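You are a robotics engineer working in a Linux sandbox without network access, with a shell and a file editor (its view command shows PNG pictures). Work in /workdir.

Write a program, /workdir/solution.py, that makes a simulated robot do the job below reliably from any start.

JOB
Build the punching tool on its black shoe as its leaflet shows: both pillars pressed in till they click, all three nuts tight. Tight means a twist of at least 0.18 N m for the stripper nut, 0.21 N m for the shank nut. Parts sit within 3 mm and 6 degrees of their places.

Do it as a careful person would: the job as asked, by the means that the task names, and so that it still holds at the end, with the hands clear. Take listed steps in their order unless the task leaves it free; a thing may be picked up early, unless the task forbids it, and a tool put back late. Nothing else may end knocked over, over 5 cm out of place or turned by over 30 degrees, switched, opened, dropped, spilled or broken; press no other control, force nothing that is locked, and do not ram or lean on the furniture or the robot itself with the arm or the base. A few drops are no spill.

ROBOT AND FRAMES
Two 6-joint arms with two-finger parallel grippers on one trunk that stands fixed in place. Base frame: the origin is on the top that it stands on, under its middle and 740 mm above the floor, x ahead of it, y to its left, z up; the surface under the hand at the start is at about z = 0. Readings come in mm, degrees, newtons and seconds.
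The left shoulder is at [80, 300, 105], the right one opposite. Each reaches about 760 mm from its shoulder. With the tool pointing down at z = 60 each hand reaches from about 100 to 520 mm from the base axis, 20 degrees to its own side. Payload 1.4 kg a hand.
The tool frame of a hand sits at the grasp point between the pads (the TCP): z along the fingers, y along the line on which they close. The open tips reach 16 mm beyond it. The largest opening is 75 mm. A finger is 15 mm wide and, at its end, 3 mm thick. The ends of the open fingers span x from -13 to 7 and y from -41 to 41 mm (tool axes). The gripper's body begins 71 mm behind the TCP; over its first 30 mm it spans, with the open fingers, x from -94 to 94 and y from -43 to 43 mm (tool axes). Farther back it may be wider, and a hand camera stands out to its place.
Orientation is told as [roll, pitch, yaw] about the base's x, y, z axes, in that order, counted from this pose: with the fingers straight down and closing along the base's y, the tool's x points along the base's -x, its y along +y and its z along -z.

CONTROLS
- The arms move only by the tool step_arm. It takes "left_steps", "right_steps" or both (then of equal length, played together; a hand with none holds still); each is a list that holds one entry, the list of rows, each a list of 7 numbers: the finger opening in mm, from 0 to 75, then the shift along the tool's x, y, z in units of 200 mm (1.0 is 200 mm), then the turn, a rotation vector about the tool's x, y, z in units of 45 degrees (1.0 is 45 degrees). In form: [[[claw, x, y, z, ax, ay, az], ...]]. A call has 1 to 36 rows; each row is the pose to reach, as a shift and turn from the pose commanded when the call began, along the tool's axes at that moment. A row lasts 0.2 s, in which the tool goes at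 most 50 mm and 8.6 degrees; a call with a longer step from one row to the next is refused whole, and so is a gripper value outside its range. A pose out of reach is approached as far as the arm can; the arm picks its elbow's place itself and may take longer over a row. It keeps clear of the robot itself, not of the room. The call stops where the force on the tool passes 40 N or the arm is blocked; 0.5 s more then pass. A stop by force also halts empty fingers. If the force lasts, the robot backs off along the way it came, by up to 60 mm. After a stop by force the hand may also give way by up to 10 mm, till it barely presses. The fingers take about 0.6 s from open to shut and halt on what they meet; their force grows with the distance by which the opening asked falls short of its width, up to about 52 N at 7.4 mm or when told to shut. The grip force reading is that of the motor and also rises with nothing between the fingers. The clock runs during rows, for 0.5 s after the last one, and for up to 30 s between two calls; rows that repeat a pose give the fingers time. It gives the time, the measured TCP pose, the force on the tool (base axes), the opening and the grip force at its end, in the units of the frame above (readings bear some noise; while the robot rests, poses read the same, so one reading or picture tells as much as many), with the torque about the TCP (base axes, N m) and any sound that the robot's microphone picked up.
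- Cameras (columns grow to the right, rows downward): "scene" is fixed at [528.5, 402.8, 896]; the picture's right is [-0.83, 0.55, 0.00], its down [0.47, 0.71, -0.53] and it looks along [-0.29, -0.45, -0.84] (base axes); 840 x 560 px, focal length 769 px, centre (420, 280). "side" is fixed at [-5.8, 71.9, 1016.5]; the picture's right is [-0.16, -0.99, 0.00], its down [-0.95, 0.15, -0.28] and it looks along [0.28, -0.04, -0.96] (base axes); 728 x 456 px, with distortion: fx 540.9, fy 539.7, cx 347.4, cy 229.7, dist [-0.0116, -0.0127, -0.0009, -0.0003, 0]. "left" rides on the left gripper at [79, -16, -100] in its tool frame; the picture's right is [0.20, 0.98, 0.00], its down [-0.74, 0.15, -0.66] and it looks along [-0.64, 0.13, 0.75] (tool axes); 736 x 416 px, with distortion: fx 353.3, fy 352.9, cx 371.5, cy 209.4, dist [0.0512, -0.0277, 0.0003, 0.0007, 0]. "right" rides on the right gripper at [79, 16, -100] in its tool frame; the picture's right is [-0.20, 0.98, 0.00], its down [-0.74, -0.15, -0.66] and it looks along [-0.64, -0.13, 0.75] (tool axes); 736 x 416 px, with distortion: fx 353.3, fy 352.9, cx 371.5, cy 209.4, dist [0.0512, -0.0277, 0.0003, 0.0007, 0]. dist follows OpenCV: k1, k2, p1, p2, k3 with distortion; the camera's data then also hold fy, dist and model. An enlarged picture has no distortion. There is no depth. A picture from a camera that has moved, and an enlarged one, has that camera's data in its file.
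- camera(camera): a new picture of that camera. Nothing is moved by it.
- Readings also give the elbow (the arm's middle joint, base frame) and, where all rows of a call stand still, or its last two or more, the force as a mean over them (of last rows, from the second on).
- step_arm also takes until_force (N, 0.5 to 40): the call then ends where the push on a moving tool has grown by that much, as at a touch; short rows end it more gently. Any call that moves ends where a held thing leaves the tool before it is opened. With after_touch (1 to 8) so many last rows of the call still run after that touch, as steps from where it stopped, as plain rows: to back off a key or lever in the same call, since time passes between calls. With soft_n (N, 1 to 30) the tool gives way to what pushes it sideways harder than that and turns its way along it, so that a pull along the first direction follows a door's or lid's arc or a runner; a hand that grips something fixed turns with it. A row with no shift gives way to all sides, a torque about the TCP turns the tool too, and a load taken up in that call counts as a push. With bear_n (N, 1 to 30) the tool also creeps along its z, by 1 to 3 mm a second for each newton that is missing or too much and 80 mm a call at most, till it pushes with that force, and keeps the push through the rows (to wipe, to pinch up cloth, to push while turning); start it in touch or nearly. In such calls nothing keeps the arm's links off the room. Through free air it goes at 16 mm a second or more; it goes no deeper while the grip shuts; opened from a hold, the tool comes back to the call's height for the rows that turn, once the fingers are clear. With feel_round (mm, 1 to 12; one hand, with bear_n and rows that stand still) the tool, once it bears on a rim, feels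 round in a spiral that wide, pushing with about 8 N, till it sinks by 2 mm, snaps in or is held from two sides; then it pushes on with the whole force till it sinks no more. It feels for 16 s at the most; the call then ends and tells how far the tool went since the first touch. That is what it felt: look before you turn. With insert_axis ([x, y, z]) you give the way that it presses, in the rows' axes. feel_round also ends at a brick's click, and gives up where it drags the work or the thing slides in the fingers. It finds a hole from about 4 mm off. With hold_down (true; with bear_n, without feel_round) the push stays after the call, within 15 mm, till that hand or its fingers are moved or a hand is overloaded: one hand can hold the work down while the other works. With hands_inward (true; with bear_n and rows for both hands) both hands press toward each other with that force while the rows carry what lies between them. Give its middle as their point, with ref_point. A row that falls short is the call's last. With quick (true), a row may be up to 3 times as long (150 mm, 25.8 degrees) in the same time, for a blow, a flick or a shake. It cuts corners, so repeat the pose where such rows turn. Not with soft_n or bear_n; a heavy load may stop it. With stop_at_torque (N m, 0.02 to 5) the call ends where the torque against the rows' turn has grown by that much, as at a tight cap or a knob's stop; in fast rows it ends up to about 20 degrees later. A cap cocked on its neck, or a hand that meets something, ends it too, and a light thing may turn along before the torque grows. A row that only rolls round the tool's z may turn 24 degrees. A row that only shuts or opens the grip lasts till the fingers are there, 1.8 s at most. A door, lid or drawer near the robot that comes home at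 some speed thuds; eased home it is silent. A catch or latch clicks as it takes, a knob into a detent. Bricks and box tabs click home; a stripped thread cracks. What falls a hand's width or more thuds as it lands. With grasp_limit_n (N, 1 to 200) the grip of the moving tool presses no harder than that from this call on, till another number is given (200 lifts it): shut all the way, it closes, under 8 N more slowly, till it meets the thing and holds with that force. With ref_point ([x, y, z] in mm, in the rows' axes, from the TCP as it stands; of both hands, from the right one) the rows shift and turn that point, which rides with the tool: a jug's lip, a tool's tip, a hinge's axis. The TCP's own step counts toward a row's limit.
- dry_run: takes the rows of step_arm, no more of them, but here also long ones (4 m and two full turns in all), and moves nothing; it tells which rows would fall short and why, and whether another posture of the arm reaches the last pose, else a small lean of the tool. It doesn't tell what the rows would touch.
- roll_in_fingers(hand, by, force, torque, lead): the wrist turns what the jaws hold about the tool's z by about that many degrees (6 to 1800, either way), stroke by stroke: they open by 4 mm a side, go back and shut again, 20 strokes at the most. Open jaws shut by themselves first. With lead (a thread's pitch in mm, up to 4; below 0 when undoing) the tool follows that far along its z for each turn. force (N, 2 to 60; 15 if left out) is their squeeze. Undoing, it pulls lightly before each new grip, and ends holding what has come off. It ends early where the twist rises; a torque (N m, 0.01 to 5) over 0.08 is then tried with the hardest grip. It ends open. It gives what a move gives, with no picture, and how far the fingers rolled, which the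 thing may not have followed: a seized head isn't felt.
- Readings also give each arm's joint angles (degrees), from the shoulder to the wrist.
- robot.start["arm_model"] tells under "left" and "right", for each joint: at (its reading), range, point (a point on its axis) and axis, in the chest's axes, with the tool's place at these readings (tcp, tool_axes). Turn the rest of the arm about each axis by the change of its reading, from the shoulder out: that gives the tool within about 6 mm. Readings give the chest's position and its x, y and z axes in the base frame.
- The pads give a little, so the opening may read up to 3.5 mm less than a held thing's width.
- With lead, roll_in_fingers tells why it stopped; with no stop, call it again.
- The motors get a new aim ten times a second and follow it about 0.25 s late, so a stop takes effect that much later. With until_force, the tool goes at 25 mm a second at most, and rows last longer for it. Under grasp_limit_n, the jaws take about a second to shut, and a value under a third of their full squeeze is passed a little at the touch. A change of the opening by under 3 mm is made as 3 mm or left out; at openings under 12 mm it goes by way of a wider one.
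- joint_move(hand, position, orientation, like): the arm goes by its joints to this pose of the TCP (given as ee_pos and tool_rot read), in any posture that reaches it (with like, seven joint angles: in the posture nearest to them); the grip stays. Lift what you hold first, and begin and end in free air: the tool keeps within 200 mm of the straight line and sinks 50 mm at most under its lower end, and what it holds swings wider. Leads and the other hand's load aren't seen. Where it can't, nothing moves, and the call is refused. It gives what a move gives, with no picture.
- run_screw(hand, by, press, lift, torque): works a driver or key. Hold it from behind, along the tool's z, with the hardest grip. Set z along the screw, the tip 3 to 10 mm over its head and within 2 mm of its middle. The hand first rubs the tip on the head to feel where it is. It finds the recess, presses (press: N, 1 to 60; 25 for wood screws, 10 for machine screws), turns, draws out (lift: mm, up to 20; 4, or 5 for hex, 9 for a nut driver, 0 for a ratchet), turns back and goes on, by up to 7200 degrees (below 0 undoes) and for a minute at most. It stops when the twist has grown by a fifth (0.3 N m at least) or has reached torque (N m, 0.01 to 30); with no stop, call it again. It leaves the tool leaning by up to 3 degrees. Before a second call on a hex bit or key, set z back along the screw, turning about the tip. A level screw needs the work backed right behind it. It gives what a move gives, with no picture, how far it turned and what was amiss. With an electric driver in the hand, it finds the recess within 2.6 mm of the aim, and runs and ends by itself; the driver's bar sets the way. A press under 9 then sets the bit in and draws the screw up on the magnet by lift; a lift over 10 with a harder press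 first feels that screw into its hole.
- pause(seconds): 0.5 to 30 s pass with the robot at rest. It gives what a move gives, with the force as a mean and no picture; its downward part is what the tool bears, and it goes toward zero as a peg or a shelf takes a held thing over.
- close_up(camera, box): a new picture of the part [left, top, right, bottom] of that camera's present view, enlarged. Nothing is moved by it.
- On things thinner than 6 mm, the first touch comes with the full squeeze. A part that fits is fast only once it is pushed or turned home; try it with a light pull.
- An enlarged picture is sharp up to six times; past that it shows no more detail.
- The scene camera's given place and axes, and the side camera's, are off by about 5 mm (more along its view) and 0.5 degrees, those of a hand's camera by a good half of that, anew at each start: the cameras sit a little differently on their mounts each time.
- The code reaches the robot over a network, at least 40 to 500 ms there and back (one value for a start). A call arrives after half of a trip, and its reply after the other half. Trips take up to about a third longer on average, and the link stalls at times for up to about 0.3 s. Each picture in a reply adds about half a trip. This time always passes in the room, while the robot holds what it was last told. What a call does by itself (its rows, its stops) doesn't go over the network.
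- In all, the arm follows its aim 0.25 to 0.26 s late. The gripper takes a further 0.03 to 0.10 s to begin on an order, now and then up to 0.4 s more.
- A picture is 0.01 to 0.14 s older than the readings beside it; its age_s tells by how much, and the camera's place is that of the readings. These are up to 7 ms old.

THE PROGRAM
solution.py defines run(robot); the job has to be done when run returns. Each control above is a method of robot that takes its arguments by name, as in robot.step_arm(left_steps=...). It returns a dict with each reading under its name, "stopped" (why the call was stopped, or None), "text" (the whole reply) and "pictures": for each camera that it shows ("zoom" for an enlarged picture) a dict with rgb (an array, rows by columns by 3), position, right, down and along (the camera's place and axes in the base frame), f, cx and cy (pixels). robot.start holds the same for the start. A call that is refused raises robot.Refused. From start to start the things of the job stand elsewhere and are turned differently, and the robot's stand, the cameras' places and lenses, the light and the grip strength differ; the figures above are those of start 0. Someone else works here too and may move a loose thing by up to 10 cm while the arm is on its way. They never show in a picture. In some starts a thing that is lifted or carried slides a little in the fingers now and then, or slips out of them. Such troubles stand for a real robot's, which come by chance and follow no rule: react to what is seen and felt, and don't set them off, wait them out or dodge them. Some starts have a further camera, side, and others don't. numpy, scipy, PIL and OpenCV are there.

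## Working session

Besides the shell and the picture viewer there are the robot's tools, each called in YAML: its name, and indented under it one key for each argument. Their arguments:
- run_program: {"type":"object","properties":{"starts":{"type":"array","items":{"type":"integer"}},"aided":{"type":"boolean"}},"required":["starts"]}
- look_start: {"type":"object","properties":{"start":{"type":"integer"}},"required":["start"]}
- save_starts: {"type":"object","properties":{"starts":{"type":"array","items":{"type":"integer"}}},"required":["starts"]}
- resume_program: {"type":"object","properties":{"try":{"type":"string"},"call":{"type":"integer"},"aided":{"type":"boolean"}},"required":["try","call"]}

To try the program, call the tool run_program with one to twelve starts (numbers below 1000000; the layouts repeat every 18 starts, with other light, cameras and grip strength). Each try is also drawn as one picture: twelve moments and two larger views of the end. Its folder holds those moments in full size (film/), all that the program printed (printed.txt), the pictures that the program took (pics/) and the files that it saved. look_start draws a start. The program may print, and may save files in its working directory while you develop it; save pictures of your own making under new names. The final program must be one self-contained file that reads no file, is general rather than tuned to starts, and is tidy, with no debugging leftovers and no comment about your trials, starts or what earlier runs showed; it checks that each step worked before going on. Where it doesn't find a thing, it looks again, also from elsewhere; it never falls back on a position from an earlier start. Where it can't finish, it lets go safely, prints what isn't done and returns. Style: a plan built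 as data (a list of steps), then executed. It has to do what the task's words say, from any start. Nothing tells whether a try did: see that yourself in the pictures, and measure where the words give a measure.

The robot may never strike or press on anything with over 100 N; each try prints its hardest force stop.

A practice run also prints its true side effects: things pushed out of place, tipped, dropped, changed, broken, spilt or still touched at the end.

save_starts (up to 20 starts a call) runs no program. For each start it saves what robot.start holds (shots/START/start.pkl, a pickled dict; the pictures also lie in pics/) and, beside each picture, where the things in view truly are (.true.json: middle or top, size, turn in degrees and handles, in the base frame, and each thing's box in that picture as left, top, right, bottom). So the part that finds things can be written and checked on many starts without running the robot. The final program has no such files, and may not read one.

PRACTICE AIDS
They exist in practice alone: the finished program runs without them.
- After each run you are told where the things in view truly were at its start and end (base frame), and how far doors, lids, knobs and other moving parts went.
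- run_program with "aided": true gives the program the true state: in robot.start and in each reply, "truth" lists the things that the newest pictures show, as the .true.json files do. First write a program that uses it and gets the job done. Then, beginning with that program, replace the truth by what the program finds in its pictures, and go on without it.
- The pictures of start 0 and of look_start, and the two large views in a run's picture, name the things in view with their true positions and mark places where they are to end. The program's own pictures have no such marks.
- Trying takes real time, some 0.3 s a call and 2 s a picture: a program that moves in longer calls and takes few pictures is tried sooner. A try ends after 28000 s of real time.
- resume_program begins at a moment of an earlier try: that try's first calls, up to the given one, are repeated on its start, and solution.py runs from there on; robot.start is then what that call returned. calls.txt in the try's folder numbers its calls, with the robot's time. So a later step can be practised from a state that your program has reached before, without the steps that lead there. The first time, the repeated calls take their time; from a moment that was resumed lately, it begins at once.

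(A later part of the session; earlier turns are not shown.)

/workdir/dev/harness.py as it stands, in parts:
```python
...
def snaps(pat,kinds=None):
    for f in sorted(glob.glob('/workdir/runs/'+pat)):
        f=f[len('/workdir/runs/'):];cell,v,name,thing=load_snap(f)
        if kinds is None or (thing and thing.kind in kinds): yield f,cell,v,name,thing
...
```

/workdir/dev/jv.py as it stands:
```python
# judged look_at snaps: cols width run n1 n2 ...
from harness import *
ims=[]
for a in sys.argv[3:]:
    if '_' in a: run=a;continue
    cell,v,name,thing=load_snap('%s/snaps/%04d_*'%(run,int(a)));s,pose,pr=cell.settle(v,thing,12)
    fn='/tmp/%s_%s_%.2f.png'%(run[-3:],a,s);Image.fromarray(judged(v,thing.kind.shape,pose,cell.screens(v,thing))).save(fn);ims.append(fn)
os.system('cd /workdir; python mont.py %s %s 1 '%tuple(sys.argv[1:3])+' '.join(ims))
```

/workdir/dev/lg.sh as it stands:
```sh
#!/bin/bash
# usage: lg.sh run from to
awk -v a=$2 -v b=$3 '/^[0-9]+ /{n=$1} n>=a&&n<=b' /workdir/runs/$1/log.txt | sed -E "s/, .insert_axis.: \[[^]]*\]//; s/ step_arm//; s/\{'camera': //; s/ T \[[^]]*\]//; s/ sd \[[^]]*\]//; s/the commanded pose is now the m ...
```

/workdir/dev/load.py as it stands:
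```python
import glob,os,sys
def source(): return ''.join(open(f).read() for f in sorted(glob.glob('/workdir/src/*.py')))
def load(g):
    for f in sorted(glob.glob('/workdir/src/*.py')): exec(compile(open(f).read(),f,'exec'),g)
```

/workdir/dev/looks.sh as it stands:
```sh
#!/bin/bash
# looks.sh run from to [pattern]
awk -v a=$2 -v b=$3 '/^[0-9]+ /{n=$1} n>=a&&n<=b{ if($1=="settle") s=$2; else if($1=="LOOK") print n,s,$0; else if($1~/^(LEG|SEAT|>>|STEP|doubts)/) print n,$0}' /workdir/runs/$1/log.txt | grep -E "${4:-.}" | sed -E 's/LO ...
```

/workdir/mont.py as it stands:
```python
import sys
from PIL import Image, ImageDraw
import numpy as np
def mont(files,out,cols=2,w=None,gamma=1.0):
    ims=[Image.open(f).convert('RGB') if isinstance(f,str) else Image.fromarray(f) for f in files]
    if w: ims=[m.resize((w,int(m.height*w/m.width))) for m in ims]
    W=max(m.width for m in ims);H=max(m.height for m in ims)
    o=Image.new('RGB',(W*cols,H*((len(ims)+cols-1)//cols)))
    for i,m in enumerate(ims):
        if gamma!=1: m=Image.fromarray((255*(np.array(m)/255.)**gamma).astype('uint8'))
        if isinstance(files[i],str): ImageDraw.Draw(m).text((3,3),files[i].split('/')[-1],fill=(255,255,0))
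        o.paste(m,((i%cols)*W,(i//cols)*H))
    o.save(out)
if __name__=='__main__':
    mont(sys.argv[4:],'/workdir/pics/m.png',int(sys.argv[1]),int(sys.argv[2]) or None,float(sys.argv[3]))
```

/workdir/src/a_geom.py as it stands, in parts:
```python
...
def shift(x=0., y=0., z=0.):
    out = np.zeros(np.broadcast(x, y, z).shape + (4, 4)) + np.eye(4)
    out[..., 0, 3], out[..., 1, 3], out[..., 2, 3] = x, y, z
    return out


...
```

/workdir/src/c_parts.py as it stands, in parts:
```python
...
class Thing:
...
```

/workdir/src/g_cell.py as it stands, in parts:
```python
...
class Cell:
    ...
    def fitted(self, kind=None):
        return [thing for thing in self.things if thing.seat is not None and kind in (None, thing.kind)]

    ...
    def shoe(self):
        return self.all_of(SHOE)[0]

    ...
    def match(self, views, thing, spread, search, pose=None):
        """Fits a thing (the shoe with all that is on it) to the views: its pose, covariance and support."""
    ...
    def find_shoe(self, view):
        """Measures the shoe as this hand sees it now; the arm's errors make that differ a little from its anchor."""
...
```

run_program:
  starts: [121,122,123,124,125,128,133,144]

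```text
start 121: the program ran to its end; ended at 1223 s after 869 calls; force stops 0; side effects: none; picture: runs/057_start121/film.png
truly, at the start (base frame, mm): die shoe middle [343.0, -198.0, 28.0], turned -90.0 degrees; die spring middle [150.0, -59.0, 22.0], turned -4.0 degrees; die spring middle [235.0, 66.0, 22.0], turned 98.0 degrees; round die middle [155.0, 94.0, 11.0], turned -83.0 degrees; stripper bar middle [403.0, -447.0, 5.0], turned 42.0 degrees; punch plate middle [196.0, -174.0, 13.0], turned -118.0 degrees; round punch middle [400.0, 45.0, 37.0], turned -90.0 degrees; guide pillar middle [301.0, 23.0, 11.0], turned -99.0 degrees; stripper nut middle [313.0, -415.0, 7.0], turned 147.0 degrees; guide pillar middle [486.0, 134.0, 11.0], turned 90.0 degrees; stripper nut middle [138.0, -435.0, 7.0], turned -72.0 degrees; shank nut middle [438.0, -219.0, 15.0], turned -52.0 degrees; hexagon stone middle [386.0, 278.0, 9.0], turned -76.0 degrees; round stone middle [384.0, 222.0, 10.0], turned -90.0 degrees; small round stone middle [332.0, 250.0, 9.0], turned -90.0 degrees; square stone middle [280.0, 280.0, 9.0], turned -70.0 degrees
truly, at the end (base frame, mm): die shoe middle [343.0, -198.0, 28.0], turned -90.0 degrees; die spring middle [343.0, -143.0, 46.0], turned 175.0 degrees; die spring middle [344.0, -253.0, 46.0], turned -44.0 degrees; round die middle [343.0, -198.0, 21.0], turned 126.0 degrees; stripper bar middle [344.0, -198.0, 39.0], turned 91.0 degrees; punch plate middle [343.0, -198.0, 81.0], turned 90.0 degrees; round punch middle [343.0, -198.0, 72.0], turned -92.0 degrees; guide pillar middle [344.0, -253.0, 55.0], turned -103.0 degrees; stripper nut middle [313.0, -198.0, 51.0], turned 172.0 degrees;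 guide pillar middle [343.0, -143.0, 55.0], turned -160.0 degrees; stripper nut middle [373.0, -198.0, 51.0], turned 22.0 degrees; shank nut middle [343.0, -198.0, 107.0], turned 111.0 degrees; square stone middle [280.0, 280.0, 9.0], turned -70.0 degrees; hexagon stone middle [278.0, 220.0, 9.0], turned -50.0 degrees; small round stone middle [332.0, 250.0, 9.0], turned -90.0 degrees; hexagon stone middle [386.0, 278.0, 9.0], turned -76.0 degrees
DROP stripper nut 278 [-71  11  67]
! 4 280 the stripper nut has slipped out of the fingers mount/attempt/insert/travel
DROP spring 563 [ 82  24 158]
! 12 565 the spring has slipped out of the fingers mount/attempt/insert/travel
DROP punch 707 [ 44 -29 138]
! 15 709 the punch has slipped out of the fingers mount/attempt/insert/travel
DONE t 1222.7 real 1918

start 122: the program ran to its end; ended at 1279 s after 800 calls; force stops 0; side effects: none; picture: runs/057_start122/film.png
truly, at the start (base frame, mm): die shoe middle [330.0, -50.0, 28.0], turned -90.0 degrees; die spring middle [469.0, 74.0, 22.0], turned 147.0 degrees; die spring middle [120.0, -108.0, 22.0], turned -10.0 degrees; round die middle [153.0, -46.0, 11.0], turned -81.0 degrees; stripper bar middle [221.0, -17.0, 5.0], turned 15.0 degrees; punch plate middle [377.0, -231.0, 13.0], turned -94.0 degrees; round punch middle [400.0, 145.0, 37.0], turned -90.0 degrees; guide pillar middle [150.0, 6.0, 20.0], turned 91.0 degrees; stripper nut middle [407.0, 19.0, 7.0], turned 133.0 degrees; guide pillar middle [166.0, 184.0, 11.0], turned 67.0 degrees; stripper nut middle [311.0, -337.0, 7.0], turned -179.0 degrees; shank nut middle [260.0, -198.0, 15.0], turned 44.0 degrees; round stone middle [384.0, 322.0, 10.0], turned -90.0 degrees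; hexagon stone middle [386.0, 378.0, 9.0], turned -76.0 degrees; small round stone middle [332.0, 350.0, 9.0], turned -90.0 degrees; hexagon stone middle [278.0, 320.0, 9.0], turned -50.0 degrees
truly, at the end (base frame, mm): die shoe middle [330.0, -50.0, 28.0], turned -90.0 degrees; die spring middle [330.0, -105.0, 46.0], turned 102.0 degrees; die spring middle [330.0, 5.0, 46.0], turned -175.0 degrees; round die middle [330.0, -50.0, 21.0], turned -111.0 degrees; stripper bar middle [330.0, -50.0, 39.0], turned -90.0 degrees; punch plate middle [330.0, -50.0, 81.0], turned -91.0 degrees; round punch middle [330.0, -50.0, 72.0], turned -160.0 degrees; guide pillar middle [330.0, -105.0, 55.0], turned -170.0 degrees; stripper nut middle [360.0, -50.0, 51.0], turned 113.0 degrees; guide pillar middle [330.0, 5.0, 55.0], turned -165.0 degrees; stripper nut middle [300.0, -50.0, 51.0], turned -159.0 degrees; shank nut middle [330.0, -50.0, 107.0], turned 129.0 degrees; square stone middle [280.0, 380.0, 9.0], turned -70.0 degrees; hexagon stone middle [278.0, 320.0, 9.0], turned -50.0 degrees; small round stone middle [332.0, 350.0, 9.0], turned -90.0 degrees; round stone middle [384.0, 322.0, 10.0], turned -90.0 degrees
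DROP pillar 153 [181  67  44]
! 2 155 the pillar has slipped out of the fingers mount/set_down/attempt/bring_over
DROP punch 596 [ 181 -103  163]
! 15 598 the punch has slipped out of the fingers mount/attempt/insert/travel
DROP shank nut 664 [-34   3 179]
! 16 666 the shank nut has slipped out of the fingers mount/attempt/insert/travel
! 16 699 the shank nut has slipped out of the fingers mount/attempt/insert/travel
DONE t 1278.6 real 1944

start 123: the program ran to its end; ended at 1967 s after 1031 calls; force stops 0; side effects: none; picture: runs/057_start123/film.png
truly, at the start (base frame, mm): die shoe middle [346.0, -54.0, 28.0], turned -93.0 degrees; die spring middle [235.0, 124.0, 22.0], turned -121.0 degrees; die spring middle [453.0, 70.0, 22.0], turned -26.0 degrees; round die middle [333.0, 93.0, 11.0], turned -177.0 degrees; stripper bar middle [450.0, -71.0, 5.0], turned 147.0 degrees; punch plate middle [208.0, -239.0, 13.0], turned -34.0 degrees; round punch middle [400.0, 145.0, 37.0], turned -90.0 degrees; guide pillar middle [263.0, -98.0, 11.0], turned -32.0 degrees; stripper nut middle [459.0, -182.0, 7.0], turned 129.0 degrees; guide pillar middle [209.0, -45.0, 11.0], turned 79.0 degrees; stripper nut middle [261.0, -39.0, 7.0], turned -13.0 degrees; shank nut middle [385.0, -295.0, 15.0], turned 145.0 degrees; round stone middle [384.0, 322.0, 10.0], turned -90.0 degrees; hexagon stone middle [386.0, 378.0, 9.0], turned -76.0 degrees; small round stone middle [332.0, 350.0, 9.0], turned -90.0 degrees; hexagon stone middle [278.0, 320.0, 9.0], turned -50.0 degrees
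truly, at the end (base frame, mm): die shoe middle [345.0, -54.0, 28.0], turned -93.0 degrees; die spring middle [343.0, -109.0, 46.0], turned -137.0 degrees; die spring middle [349.0, 1.0, 46.0], turned -29.0 degrees; round die middle [345.0, -55.0, 21.0], turned 29.0 degrees; stripper bar middle [345.0, -55.0, 39.0], turned 87.0 degrees; punch plate middle [345.0, -54.0, 71.0], turned 87.0 degrees; round punch middle [345.0, -55.0, 64.0], turned -115.0 degrees; guide pillar middle [343.0, -109.0, 55.0], turned -169.0 degrees; stripper nut middle [315.0, -53.0, 51.0], turned 130.0 degrees; guide pillar middle [348.0, 1.0, 55.0], turned -169.0 degrees; stripper nut middle [375.0, -56.0, 51.0], turned -38.0 degrees; shank nut middle [347.0, -56.0, 106.0], turned -61.0 degrees; hexagon stone middle [278.0, 320.0, 9.0], turned -50.0 degrees; small round stone middle [332.0, 350.0, 9.0], turned -90.0 degrees; hexagon stone middle [386.0, 378.0, 9.0], turned -76.0 degrees; round stone middle [384.0, 322.0, 10.0], turned -90.0 degrees
DROP die 153 [71 16 93]
! 2 155 the die has slipped out of the fingers mount/attempt/insert/travel
DROP spring 506 [155 101 117]
! 12 508 the spring has slipped out of the fingers mount/attempt/insert/travel
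DROP punch plate 596 [-41  11 143]
! 14 598 the punch plate has slipped out of the fingers mount/attempt/insert/travel
! 17 785 the shank nut does not get tight tighten/attempt/screw_down
! 17 820 the shank nut does not get tight tighten/attempt/screw_down
! 17 855 the shank nut does not get tight tighten/attempt/screw_down
! 17 892 the shank nut does not get tight tighten/attempt/screw_down
! 17 928 the shank nut does not get tight tighten/attempt/screw_down
! 17 962 the shank nut does not get tight tighten/attempt/screw_down
! 17 995 the shank nut does not get tight tighten/attempt/screw_down
! 17 1027 the shank nut does not get tight tighten/attempt/screw_down
GAVE UP at 17 tighten the shank nut

start 124: the program ran to its end; ended at 352 s after 250 calls; force stops 0; side effects: none; picture: runs/057_start124/film.png
truly, at the start (base frame, mm): die shoe middle [340.0, -19.0, 28.0], turned 134.0 degrees; die spring middle [394.0, 294.0, 22.0], turned -177.0 degrees; die spring middle [114.0, 207.0, 22.0], turned 88.0 degrees; round die middle [276.0, 136.0, 11.0], turned 115.0 degrees; stripper bar middle [205.0, -46.0, 5.0], turned -34.0 degrees; punch plate middle [141.0, -147.0, 13.0], turned 13.0 degrees; round punch middle [350.0, 145.0, 37.0], turned -90.0 degrees; guide pillar middle [164.0, 79.0, 11.0], turned 93.0 degrees; stripper nut middle [417.0, -185.0, 7.0], turned -41.0 degrees; guide pillar middle [112.0, 123.0, 11.0], turned 21.0 degrees; stripper nut middle [306.0, -206.0, 7.0], turned 143.0 degrees; shank nut middle [-4.0, -101.0, 15.0], turned -93.0 degrees; round stone middle [334.0, 322.0, 10.0], turned -90.0 degrees; hexagon stone middle [336.0, 378.0, 9.0], turned -76.0 degrees; small round stone middle [282.0, 350.0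, 9.0], turned -90.0 degrees; hexagon stone middle [228.0, 320.0, 9.0], turned -50.0 degrees
truly, at the end (base frame, mm): die shoe middle [340.0, -19.0, 28.0], turned 134.0 degrees; die spring middle [394.0, 294.0, 22.0], turned -177.0 degrees; die spring middle [114.0, 207.0, 22.0], turned 88.0 degrees; round die middle [339.0, -20.0, 29.0], turned 133.0 degrees; stripper bar middle [205.0, -46.0, 5.0], turned -34.0 degrees; punch plate middle [141.0, -147.0, 13.0], turned 13.0 degrees; round punch middle [350.0, 145.0, 37.0], turned -90.0 degrees; guide pillar middle [164.0, 79.0, 11.0], turned 93.0 degrees; stripper nut middle [417.0, -185.0, 7.0], turned -41.0 degrees; guide pillar middle [112.0, 123.0, 11.0], turned 21.0 degrees; stripper nut middle [306.0, -206.0, 7.0], turned 143.0 degrees; shank nut middle [-4.0, -101.0, 15.0], turned -93.0 degrees; square stone middle [230.0, 380.0, 9.0], turned -70.0 degrees; hexagon stone middle [228.0, 320.0, 9.0], turned -50.0 degrees; small round stone middle [282.0, 350.0, 9.0], turned -90.0 degrees; hexagon stone middle [336.0, 378.0, 9.0], turned -76.0 degrees
DROP die 153 [ 2 -4 76]
! 2 155 the die has slipped out of the fingers mount/attempt/insert/travel
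! 2 185 the fingers missed the die mount/take
! 2 236 there is no way to bring the die to its seat mount/next_leg/next_leg/first_leg
! 2 240 there is no way to bring the die to its seat mount/next_leg/next_leg/first_leg
! 2 242 there is no way to bring the die to its seat mount/next_leg/next_leg/first_leg
! 2 244 there is no way to bring the die to its seat mount/next_leg/next_leg/first_leg
! 2 246 there is no way to bring the die to its seat mount/next_leg/next_leg/first_leg
! 2 248 there is no way to bring the die to its seat mount/next_leg/next_leg/first_leg
GAVE UP at 2 set the die into the shoe

start 125: the program ran to its end; ended at 1318 s after 755 calls; force stops 0; side effects: none; picture: runs/057_start125/film.png
truly, at the start (base frame, mm): die shoe middle [326.0, -230.0, 28.0], turned 179.0 degrees; die spring middle [280.0, 29.0, 22.0], turned 126.0 degrees; die spring middle [410.0, -143.0, 22.0], turned 105.0 degrees; round die middle [301.0, -116.0, 11.0], turned -72.0 degrees; stripper bar middle [327.0, -360.0, 5.0], turned -170.0 degrees; punch plate middle [165.0, -415.0, 13.0], turned 54.0 degrees; round punch middle [400.0, 45.0, 37.0], turned -90.0 degrees; guide pillar middle [222.0, 102.0, 11.0], turned 159.0 degrees; stripper nut middle [433.0, -424.0, 7.0], turned 48.0 degrees; guide pillar middle [440.0, -51.0, 11.0], turned -170.0 degrees; stripper nut middle [397.0, -364.0, 7.0], turned -95.0 degrees; shank nut middle [155.0, -141.0, 15.0], turned 43.0 degrees; hexagon stone middle [386.0, 278.0, 9.0], turned -76.0 degrees; round stone middle [384.0, 222.0, 10.0], turned -90.0 degrees; small round stone middle [332.0, 250.0, 9.0], turned -90.0 degrees; square stone middle [280.0, 280.0, 9.0], turned -70.0 degrees
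truly, at the end (base frame, mm): die shoe middle [326.0, -230.0, 28.0], turned 179.0 degrees; die spring middle [271.0, -229.0, 46.0], turned 80.0 degrees; die spring middle [382.0, -231.0, 46.0], turned 59.0 degrees; round die middle [326.0, -230.0, 21.0], turned -103.0 degrees; stripper bar middle [326.0, -230.0, 39.0], turned 179.0 degrees; punch plate middle [326.0, -230.0, 81.0], turned 179.0 degrees; round punch middle [327.0, -230.0, 72.0], turned -122.0 degrees; guide pillar middle [271.0, -229.0, 55.0], turned -122.0 degrees; stripper nut middle [327.0, -200.0, 51.0], turned 54.0 degrees; guide pillar middle [381.0, -231.0, 55.0], turned -107.0 degrees; stripper nut middle [326.0, -260.0, 51.0], turned -88.0 degrees; shank nut middle [326.0, -230.0, 107.0], turned -45.0 degrees; square stone middle [280.0, 280.0, 9.0], turned -70.0 degrees; hexagon stone middle [278.0, 220.0, 9.0], turned -50.0 degrees; small round stone middle [332.0, 250.0, 9.0], turned -90.0 degrees; hexagon stone middle [386.0, 278.0, 9.0], turned -76.0 degrees
DROP stripper bar 182 [-22 108  83]
! 3 184 the stripper bar has slipped out of the fingers mount/attempt/insert/travel
DROP punch plate 542 [105 178  95]
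! 14 544 the punch plate has slipped out of the fingers mount/attempt/insert/travel
DROP shank nut 629 [ 54 -70 207]
! 16 631 the shank nut has slipped out of the fingers mount/attempt/insert/travel
DONE t 1317.9 real 2030

start 128: the program ran to its end; ended at 1492 s after 854 calls; force stops 0; side effects: none; picture: runs/057_start128/film.png
truly, at the start (base frame, mm): die shoe middle [217.0, 88.0, 28.0], turned 106.0 degrees; die spring middle [347.0, -73.0, 22.0], turned -74.0 degrees; die spring middle [315.0, 206.0, 22.0], turned 25.0 degrees; round die middle [348.0, 50.0, 11.0], turned 76.0 degrees; stripper bar middle [440.0, -64.0, 5.0], turned 4.0 degrees; punch plate middle [373.0, -275.0, 13.0], turned 91.0 degrees; round punch middle [400.0, 145.0, 37.0], turned -90.0 degrees; guide pillar middle [325.0, -155.0, 11.0], turned -147.0 degrees; stripper nut middle [462.0, -291.0, 7.0], turned 10.0 degrees; guide pillar middle [426.0, 60.0, 11.0], turned -130.0 degrees; stripper nut middle [443.0, -178.0, 7.0], turned -179.0 degrees; shank nut middle [57.0, -143.0, 15.0], turned 28.0 degrees; round stone middle [384.0, 322.0, 10.0], turned -90.0 degrees; hexagon stone middle [386.0, 378.0, 9.0], turned -76.0 degrees; small round stone middle [332.0, 350.0, 9.0], turned -90.0 degrees; hexagon stone middle [278.0, 320.0, 9.0], turned -50.0 degrees
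truly, at the end (base frame, mm): die shoe middle [217.0, 88.0, 28.0], turned 106.0 degrees; die spring middle [233.0, 34.0, 46.0], turned -58.0 degrees; die spring middle [201.0, 141.0, 46.0], turned 8.0 degrees; round die middle [217.0, 88.0, 21.0], turned 32.0 degrees; stripper bar middle [217.0, 87.0, 39.0], turned -74.0 degrees; punch plate middle [217.0, 88.0, 81.0], turned 106.0 degrees; round punch middle [217.0, 88.0, 72.0], turned -134.0 degrees; guide pillar middle [233.0, 35.0, 55.0], turned -60.0 degrees; stripper nut middle [246.0, 96.0, 51.0], turned 48.0 degrees; guide pillar middle [202.0, 140.0, 55.0], turned 80.0 degrees; stripper nut middle [188.0, 79.0, 51.0], turned -153.0 degrees; shank nut middle [217.0, 88.0, 107.0], turned 106.0 degrees; square stone middle [280.0, 380.0, 9.0], turned -70.0 degrees; hexagon stone middle [278.0, 320.0, 9.0], turned -50.0 degrees; small round stone middle [332.0, 350.0, 9.0], turned -90.0 degrees; round stone middle [384.0, 322.0, 10.0], turned -90.0 degrees
DROP pillar 380 [ 23 -96  91]
! 8 382 the pillar has slipped out of the fingers mount/attempt/insert/travel
! 10 449 the pillar has slipped out of the fingers mount/take/draw_off/slide
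! 12 536 the spring has slipped out of the fingers mount/take/draw_off/slide
DROP spring 561 [   5 -124  136]
! 12 563 the spring has slipped out of the fingers mount/attempt/insert/travel
DROP shank nut 727 [-242  172  149]
! 16 729 the shank nut has slipped out of the fingers mount/set_down/attempt/bring_over
DONE t 1492.3 real 2157

start 133: the program ran to its end; ended at 1418 s after 769 calls; force stops 0; side effects: none; picture: runs/057_start133/film.png
truly, at the start (base frame, mm): die shoe middle [179.0, 35.0, 28.0], turned -5.0 degrees; die spring middle [332.0, 62.0, 22.0], turned -141.0 degrees; die spring middle [277.0, 264.0, 22.0], turned -126.0 degrees; round die middle [293.0, -22.0, 11.0], turned -81.0 degrees; stripper bar middle [323.0, -381.0, 5.0], turned 121.0 degrees; punch plate middle [309.0, -208.0, 13.0], turned 100.0 degrees; round punch middle [400.0, 145.0, 37.0], turned -90.0 degrees; guide pillar middle [436.0, 153.0, 11.0], turned -92.0 degrees; stripper nut middle [417.0, -103.0, 7.0], turned -108.0 degrees; guide pillar middle [336.0, 249.0, 11.0], turned 8.0 degrees; stripper nut middle [135.0, -197.0, 7.0], turned -138.0 degrees; shank nut middle [89.0, -134.0, 15.0], turned 129.0 degrees; round stone middle [384.0, 322.0, 10.0], turned -90.0 degrees; hexagon stone middle [386.0, 378.0, 9.0], turned -76.0 degrees; small round stone middle [332.0, 350.0, 9.0], turned -90.0 degrees; hexagon stone middle [278.0, 320.0, 9.0], turned -50.0 degrees
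truly, at the end (base frame, mm): die shoe middle [179.0, 35.0, 28.0], turned -5.0 degrees; die spring middle [124.0, 41.0, 46.0], turned 3.0 degrees; die spring middle [234.0, 30.0, 46.0], turned 35.0 degrees; round die middle [179.0, 35.0, 21.0], turned 140.0 degrees; stripper bar middle [179.0, 35.0, 39.0], turned 175.0 degrees; punch plate middle [309.0, -208.0, 13.0], turned 100.0 degrees; round punch middle [400.0, 145.0, 37.0], turned -90.0 degrees; guide pillar middle [124.0, 40.0, 55.0], turned -82.0 degrees; stripper nut middle [176.0, 6.0, 51.0], turned -129.0 degrees; guide pillar middle [234.0, 31.0, 55.0], turned -176.0 degrees; stripper nut middle [181.0, 65.0, 51.0], turned -148.0 degrees; shank nut middle [89.0, -134.0, 15.0], turned 129.0 degrees; hexagon stone middle [278.0, 320.0, 9.0], turned -50.0 degrees; square stone middle [280.0, 380.0, 9.0], turned -70.0 degrees; small round stone middle [332.0, 350.0, 9.0], turned -90.0 degrees; round stone middle [384.0, 322.0, 10.0], turned -90.0 degrees
DROP stripper nut 250 [-107   42   63]
! 4 252 the stripper nut has slipped out of the fingers mount/attempt/insert/travel
DROP pillar 451 [-229 -169  167]
! 8 453 the pillar has slipped out of the fingers mount/set_down/attempt/bring_over
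! 13 670 the spring has slipped out of the fingers mount/attempt/insert/feel_in
! 13 693 there is no way to bring the spring to its seat mount/next_leg/next_leg/first_leg
! 13 755 there is no way to bring the spring to its seat mount/next_leg/next_leg/first_leg
! 13 759 there is no way to bring the spring to its seat mount/next_leg/next_leg/first_leg
! 13 761 there is no way to bring the spring to its seat mount/next_leg/next_leg/first_leg
! 13 763 there is no way to bring the spring to its seat mount/next_leg/next_leg/first_leg
! 13 765 there is no way to bring the spring to its seat mount/next_leg/next_leg/first_leg
! 13 767 there is no way to bring the spring to its seat mount/next_leg/next_leg/first_leg
GAVE UP at 13 slip the second spring over its pillar

start 144: the program ran to its end; ended at 1614 s after 923 calls; force stops 1, the hardest at 40 N; side effects: none; picture: runs/057_start144/film.png
truly, at the start (base frame, mm): die shoe middle [330.0, -50.0, 28.0], turned -90.0 degrees; die spring middle [231.0, -39.0, 22.0], turned -11.0 degrees; die spring middle [476.0, -7.0, 22.0], turned -32.0 degrees; round die middle [217.0, 118.0, 11.0], turned -98.0 degrees; stripper bar middle [277.0, -242.0, 5.0], turned -111.0 degrees; punch plate middle [112.0, -110.0, 13.0], turned 135.0 degrees; round punch middle [400.0, 145.0, 37.0], turned -90.0 degrees; guide pillar middle [443.0, 104.0, 11.0], turned -83.0 degrees; stripper nut middle [479.0, -284.0, 7.0], turned -78.0 degrees; guide pillar middle [442.0, -199.0, 11.0], turned 160.0 degrees; stripper nut middle [394.0, -292.0, 7.0], turned 89.0 degrees; shank nut middle [241.0, -105.0, 15.0], turned -55.0 degrees; round stone middle [384.0, 322.0, 10.0], turned -90.0 degrees; hexagon stone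 middle [386.0, 378.0, 9.0], turned -76.0 degrees; small round stone middle [332.0, 350.0, 9.0], turned -90.0 degrees; hexagon stone middle [278.0, 320.0, 9.0], turned -50.0 degrees
truly, at the end (base frame, mm): die shoe middle [237.0, 29.0, 45.0], turned -107.0 degrees; die spring middle [271.0, 76.0, 43.0], turned 85.0 degrees; die spring middle [240.0, -30.0, 44.0], turned -110.0 degrees; round die middle [232.0, 30.0, 44.0], turned 73.0 degrees; stripper bar middle [248.0, 25.0, 44.0], turned -107.0 degrees; punch plate middle [291.0, 13.0, 42.0], turned 75.0 degrees; round punch middle [282.0, 15.0, 43.0], turned 77.0 degrees; guide pillar middle [279.0, 74.0, 44.0], turned 64.0 degrees; stripper nut middle [259.0, 22.0, 14.0], turned -108.0 degrees; guide pillar middle [247.0, -32.0, 44.0], turned -107.0 degrees; stripper nut middle [261.0, 22.0, 74.0], turned 73.0 degrees; shank nut middle [255.0, -29.0, 15.0], turned -134.0 degrees; square stone middle [280.0, 380.0, 9.0], turned -70.0 degrees; hexagon stone middle [278.0, 320.0, 9.0], turned -50.0 degrees; small round stone middle [332.0, 350.0, 9.0], turned -90.0 degrees; round stone middle [384.0, 322.0, 10.0], turned -90.0 degrees
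! 3 178 the stripper bar has slipped out of the fingers mount/take/draw_off/slide
DROP stripper bar 206 [-173   34   53]
! 3 208 the stripper bar has slipped out of the fingers mount/attempt/insert/travel
DROP punch 637 [164 -52  98]
! 15 639 the punch has slipped out of the fingers mount/attempt/insert/travel
DROP shank nut 703 [-30  93 206]
! 16 705 the shank nut has slipped out of the fingers mount/attempt/insert/travel
! 16 758 the right arm was stopped on its way (None) mount/take/draw_off/slide
! 16 769 the right arm was stopped on its way (None) recover/retreat/draw_off/slide
! 16 783 the shank nut has slipped out of the fingers recover/set_down/attempt/bring_over
! 16 889 the right arm was stopped on its way (None) mount/take/reach_for/travel
! 16 900 the left arm was stopped on its way (None) mount/take/reach_for/travel
! 16 908 the left arm was stopped on its way (stopped in row 4 (left hand): the force on the tool passed its  recover/clear_hands/park/travel
! 16 916 row 1 steps farther than a row can; nothing moved mount/take/reach_for/inspect
GAVE UP at 16 put on the shank nut
```

```bash
cd /workdir; dev/looks.sh 057_start144 703 760; dev/lg.sh 057_start144 752 758 150 | grep -v "^   fit"; echo; dev/looks.sh 057_start133 660 700; dev/lg.sh 057_start133 662 671 150 | grep -v "^   fit"
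```

```text
703 >> DROP shank nut 703 [-30 93 206]
705 >> ! 16 705 the shank nut has slipped out of the fingers mount/attempt/insert/travel
720 0.7 shank nut [265 -35 39] [14 -11 38] T T
720 LEG shank nut right tilt 135 cost 5.5 [205 -135 17] 17s
724 0.13 shank nut [279 -46 77] [0 0 0] F T
727 0.48 shank nut [279 -46 77] [0 0 0] F T
730 0.57 shank nut [279 -46 77] [-1 -6 -10] T T
730 LEG shank nut right tilt 75 cost 9.6 seat 16s
734 0.62 shank nut [277 -53 67] [-0 -10 -27] T T
734 LEG shank nut left tilt 135 cost 8.4 [274 94 17] 14s
740 0.21 shank nut [276 -64 39] [0 0 0] F T
745 0.59 shank nut [276 -64 39] [5 -1 1] T T
745 LEG shank nut right tilt 135 cost 17.2 [205 -135 17] 12s
749 0.63 shank nut [281 -65 40] [13 13 -17] T F
749 LEG shank nut right tilt -135 cost 11.3 [210 -121 17] 13s
752 0.64 shank nut [295 -52 23] [1 0 -0] T F
758 >> ! 16 758 the right arm was stopped on its way (None) mount/take/draw_off/slide
752 close_up 'right', 'box': [253, 82, 503, 223]}
   settle 0.64
LOOK shank nut [295.21 -52.72  23.01] [ 1.31  0.45 -0.97] True False
754 right t 1270.5 rows 5  [292.1, -55.2, 32.3] [-1.7, 43.5, 177.5] F [-0.5, 0.0, 2.0] w 48.5 0.1  
755 right t 1271.8 rows 1 {'grasp_limit_n': 200} [292.9, -54.2, 33.1] [-2.1, 43.6, 177.2] F [-1.9, -1.6, 1.9] w 25.4 51.9  
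757 right t 1273.5 rows 3  [284.8, -56.8, 37.1] [-0.1, 35.9, 179.7] F [8.4, 5.7, -17.4] w 25.5 51.8  
758 joint_move right t 1274.5 rows 0  [284.8, -57.9, 34.8] [0.2, 35.5, 179.7] F [0.7, 0.8, 2.0] w 25.4 52.5  
>> ! 16 758 the right arm was stopped on its way (None) mount/take/draw_off/slide

670 >> ! 13 670 the spring has slipped out of the fingers mount/attempt/insert/feel_in
690 0.3 spring [172 -2 76] [0 0 0] F T
693 0.72 spring [172 -2 76] [-2 14 -63] T F
693 >> ! 13 693 there is no way to bring the spring to its seat mount/next_leg/next_leg/first_leg
700 0.82 plate [313 -207 12] [0 -0 0] T F
663 close_up 'left', 'box': [96, 54, 500, 282]}
665 left t 1223.8 rows 2  [122.4, 38.4, 159.5] [-1.7, 26.1, 39.3] F [0.5, -1.0, 1.1] w 24.8 49.7  
666 close_up 'left', 'box': [92, 56, 503, 288]}
668 left t 1226.5 rows 2  [121.6, 38.7, 153.9] [-1.6, 26.1, 39.2] F [0.7, -0.9, 0.6] w 24.8 50.5  
   AT [-0.1 -0.2 82.1] follow
669 left t 1228.2 rows 4  [120.8, 38.2, 146.4] [-1.5, 25.9, 39.1] F [-2.3, 2.4, -2.1] w 24.8 49.9  
   AT [ 0.4  0.  74.6] feel_in
670 left t 1231.2 rows 36 {'bear_n': 4} [122.0, 37.7, 133.5] [-2.3, 26.7, 39.2] F [0.2, -0.6, -0.2] w 0.0 38.8 stopped in row 12 (left hand): the held
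>> ! 13 670 the spring has slipped out of the fingers mount/attempt/insert/feel_in
671 joint_move left t 1232.2 rows 0  [122.2, 37.8, 133.3] [-2.2, 26.7, 39.3] F [-0.7, -0.2, -0.4] w 0.0 38.5  
```

```bash
cd /workdir; dev/py /workdir/dev/jv.py 3 520 057_start144 720 730 745 749 752 057_start133 693; ls runs/057_start144/snaps | grep -E '^07[012]' | tr '\n' ' '
```

```text
0701_take.pkl 0712_scan.pkl 0717_scan.pkl 0720_look_at.pkl 0724_look_at.pkl 0727_look_at.pkl 
```

View /workdir/pics/m.png

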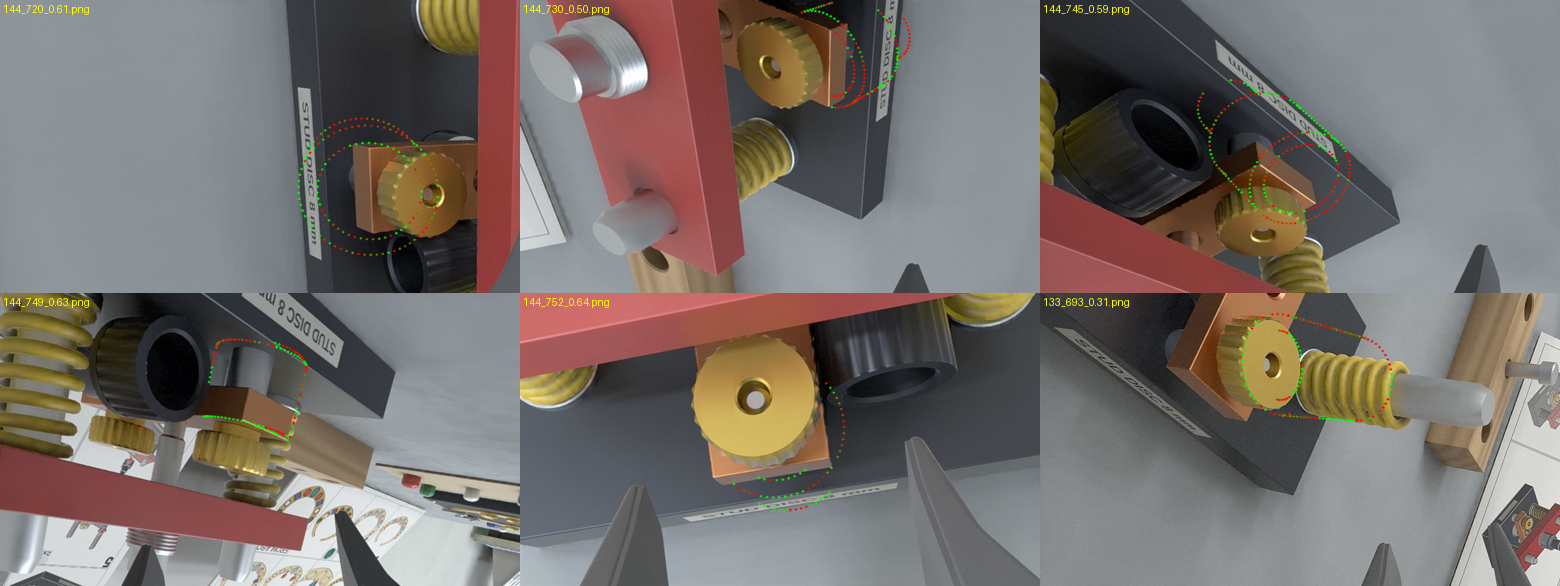

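```bash
cd /workdir; dev/looks.sh 057_start124 153 240 'die'; dev/lg.sh 057_start124 183 185 150 | grep -v "^   fit"; dev/looks.sh 057_start123 596 700 'plate|doubts'; cat > /tmp/t.py <<'E'
import glob,re,collections,numpy as np
D=collections.defaultdict(list)
for f in glob.glob('/workdir/runs/05[3467]*/log.txt'):
    k=None
    for l in open(f):
        if l.startswith('LEG'): k=re.match(r'LEG (.*) (left|right)',l)[1]
        elif k and "'grasp_limit_n': 200" in l: D[k].append(float(re.search(r' w ([\d.]+)',l)[1]));k=None
for k,l in D.items(): print(k,sorted(collections.Counter(np.round(np.array(l)*2)/2).items()).__repr__().replace('np.float64','').replace('(','').replace(')',''))
E
python /tmp/t.py
```

```text
153 >> DROP die 153 [2 -4 76]
155 >> ! 2 155 the die has slipped out of the fingers mount/attempt/insert/travel
173 0.49 die [345 -17 34] [0 0 0] F T
176 0.61 die [345 -17 34] [0 -4 -3] T T
176 LEG die left tilt 0 cost 4.1 seat 1s
182 0.52 die [345 -22 30] [0 0 0] T T
185 >> ! 2 185 the fingers missed the die mount/take
210 0.54 die [345 -21 31] [-4 1 -0] T T
230 LEG die right tilt 0 cost 4.5 seat 1s
236 0.67 die [341 -20 30] [4 1 -17] T F
236 >> ! 2 236 there is no way to bring the die to its seat mount/next_leg/next_leg/first_leg
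240 >> ! 2 240 there is no way to bring the die to its seat mount/next_leg/next_leg/first_leg
184 left t 270.6 rows 6  [335.9, -11.7, 44.0] [-8.0, -1.4, 44.5] F [0.1, -0.7, 0.1] w 47.3 0.2  
185 left t 272.1 rows 1 {'grasp_limit_n': 200} [337.1, -13.3, 43.3] [-8.2, -1.3, 44.5] F [0.0, 0.0, 0.0] w 33.6 53.6  
>> ! 2 185 the fingers missed the die mount/take
596 >> DROP plate 596 [-41 11 143]
598 >> ! 14 598 the plate has slipped out of the fingers mount/attempt/insert/travel
616 0.72 plate [293 -94 50] [0 1 0] T T
616 LEG plate left tilt -30 cost 8.4 seat 4s
622 0.61 plate [293 -92 51] [0 0 0] T T
646 doubts []
646 SEAT plate T T
646 STEP 15 drop the punch through the plate
674 doubts []
die [27.0, 37, 33.5, 1]
stripper bar [25.5, 36]
stripper nut [24.0, 8, 24.5, 28, 25.0, 24]
pillar [14.5, 1, 15.0, 72, 15.5, 4]
spring [24.0, 3, 24.5, 34, 25.0, 22]
punch plate [43.5, 4, 44.0, 25]
punch [13.5, 26]
shank nut [0.0, 3, 18.0, 24, 24.0, 1, 25.0, 1, 25.5, 1, 28.5, 5, 29.0, 7]
```

```bash
cd /workdir; grep -l "" runs/05[3467]*/log.txt | while read f; do awk -v f=$f '/^LEG/{k=$0} /grasp_limit_n.: 200/{ if(k~/shank/ && $0~/ w 2[3-6]\./) print f,$1,k; k=""}' $f; done; dev/py /workdir/dev/jv.py 3 520 057_start124 176 182 236 057_start123 616 622 646
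```

```text
runs/053_start91/log.txt 681 LEG shank nut right tilt 70 cost 5.4 seat 1s
runs/053_start91/log.txt 698 LEG shank nut right tilt 70 cost 5.4 seat 1s
runs/057_start144/log.txt 755 LEG shank nut right tilt -135 cost 11.3 [ 210.   -121.91   17.38] 13s
```

View /workdir/pics/m.png

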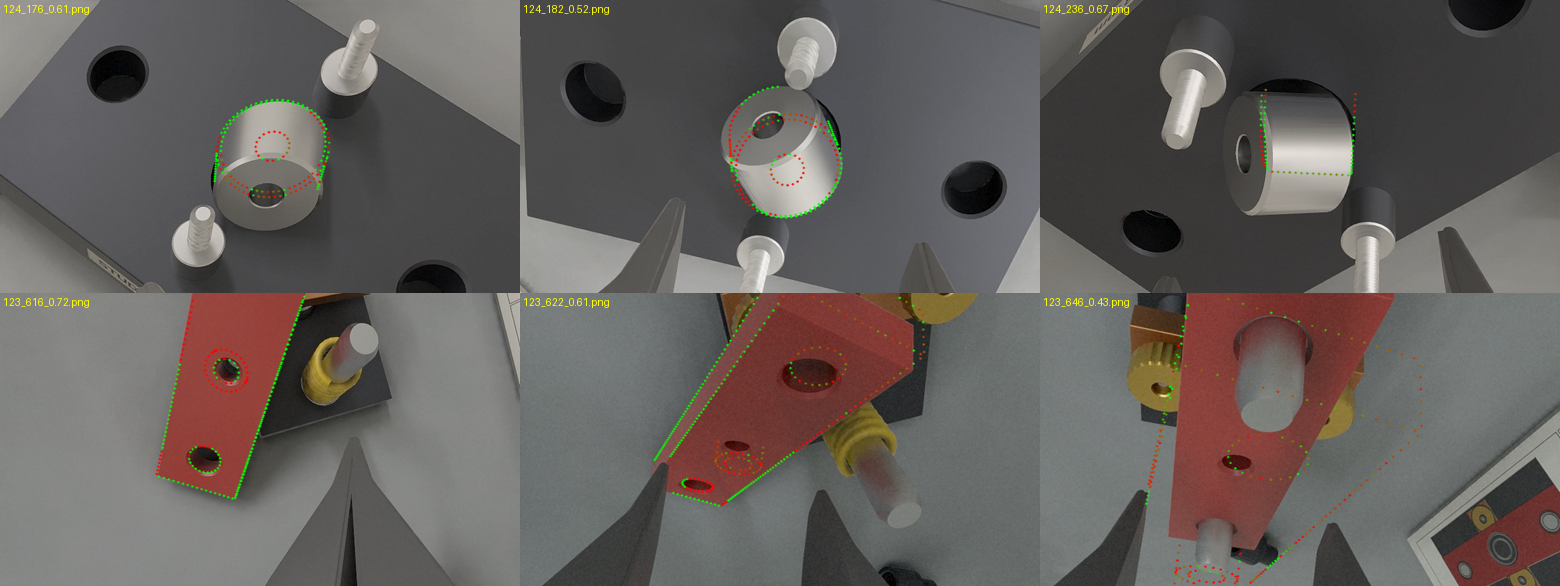

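```bash
cd /workdir; cat > /tmp/t.py <<'E'
from harness import *
M=[s.arguments for s in PLAN if s.action is mount];D=collections.defaultdict(list)
for d in sorted(glob.glob('/workdir/runs/05[347]*'))[int(sys.argv[1])::2]:
  for f,cell,v,name,thing in itertools.chain(*(snaps(d.split('/')[-1]+'/snaps/*_%s.pkl'%t) for t in ('check_seat','go_in','press_home'))):
    try: cell.find_shoe(v)
    except Trouble: continue
    def sup(t): return max(cell.match([v],t,[.7,.7,2,.015,.015,.015],0,t.pose@shift(z=r))[2] for r in (0,))
    if 'check' in f: D[thing.kind.name,'full'].append(sup(thing))
    for kind,count,seats,lead in M:
        if len(cell.fitted(kind))<count:
            s=[s for s in seats if not any(np.allclose(s[:2,3],t.seat[:2,3]) for t in cell.fitted(kind))][0]
            D[kind.name,'empty'].append(sup(Thing(kind,cell.shoe.pose@s)));break
pickle.dump(D,open('/tmp/s%s.pkl'%sys.argv[1],'wb'))
E
(dev/py /tmp/t.py 0 & dev/py /tmp/t.py 1; wait); cp /tmp/t.py dev/seats.py; cat > dev/seats2.py <<'E'
import pickle,numpy as np
A,B=(pickle.load(open('/tmp/s%d.pkl'%k,'rb')) for k in (0,1))
for k in sorted(A): l=A[k]+B[k];print(k,len(l),np.percentile(l,[0,10,50,90,100]).round(2))
E
python dev/seats2.py
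```

```text
('die', 'full') 23 [0.73 0.81 0.9  0.92 0.93]
('pillar', 'empty') 92 [0.   0.   0.22 0.36 0.6 ]
('pillar', 'full') 46 [0.72 0.83 0.91 0.97 0.99]
('punch', 'empty') 22 [0.17 0.21 0.34 0.49 0.57]
('punch', 'full') 20 [0.36 0.54 0.71 0.84 0.87]
('punch plate', 'empty') 22 [0.18 0.25 0.33 0.48 0.52]
('punch plate', 'full') 22 [0.71 0.74 0.82 0.88 0.89]
('shank nut', 'empty') 20 [0.19 0.2  0.24 0.41 0.43]
('shank nut', 'full') 17 [0.64 0.73 0.81 0.89 0.91]
('spring', 'empty') 69 [0.   0.   0.38 0.5  0.69]
('spring', 'full') 45 [0.56 0.65 0.75 0.87 0.91]
('stripper bar', 'empty') 23 [0.18 0.19 0.27 0.39 0.48]
('stripper bar', 'full') 23 [0.88 0.88 0.93 0.95 0.96]
('stripper nut', 'empty') 69 [0.   0.13 0.23 0.39 0.47]
('stripper nut', 'full') 46 [0.52 0.6  0.71 0.78 0.85]
```

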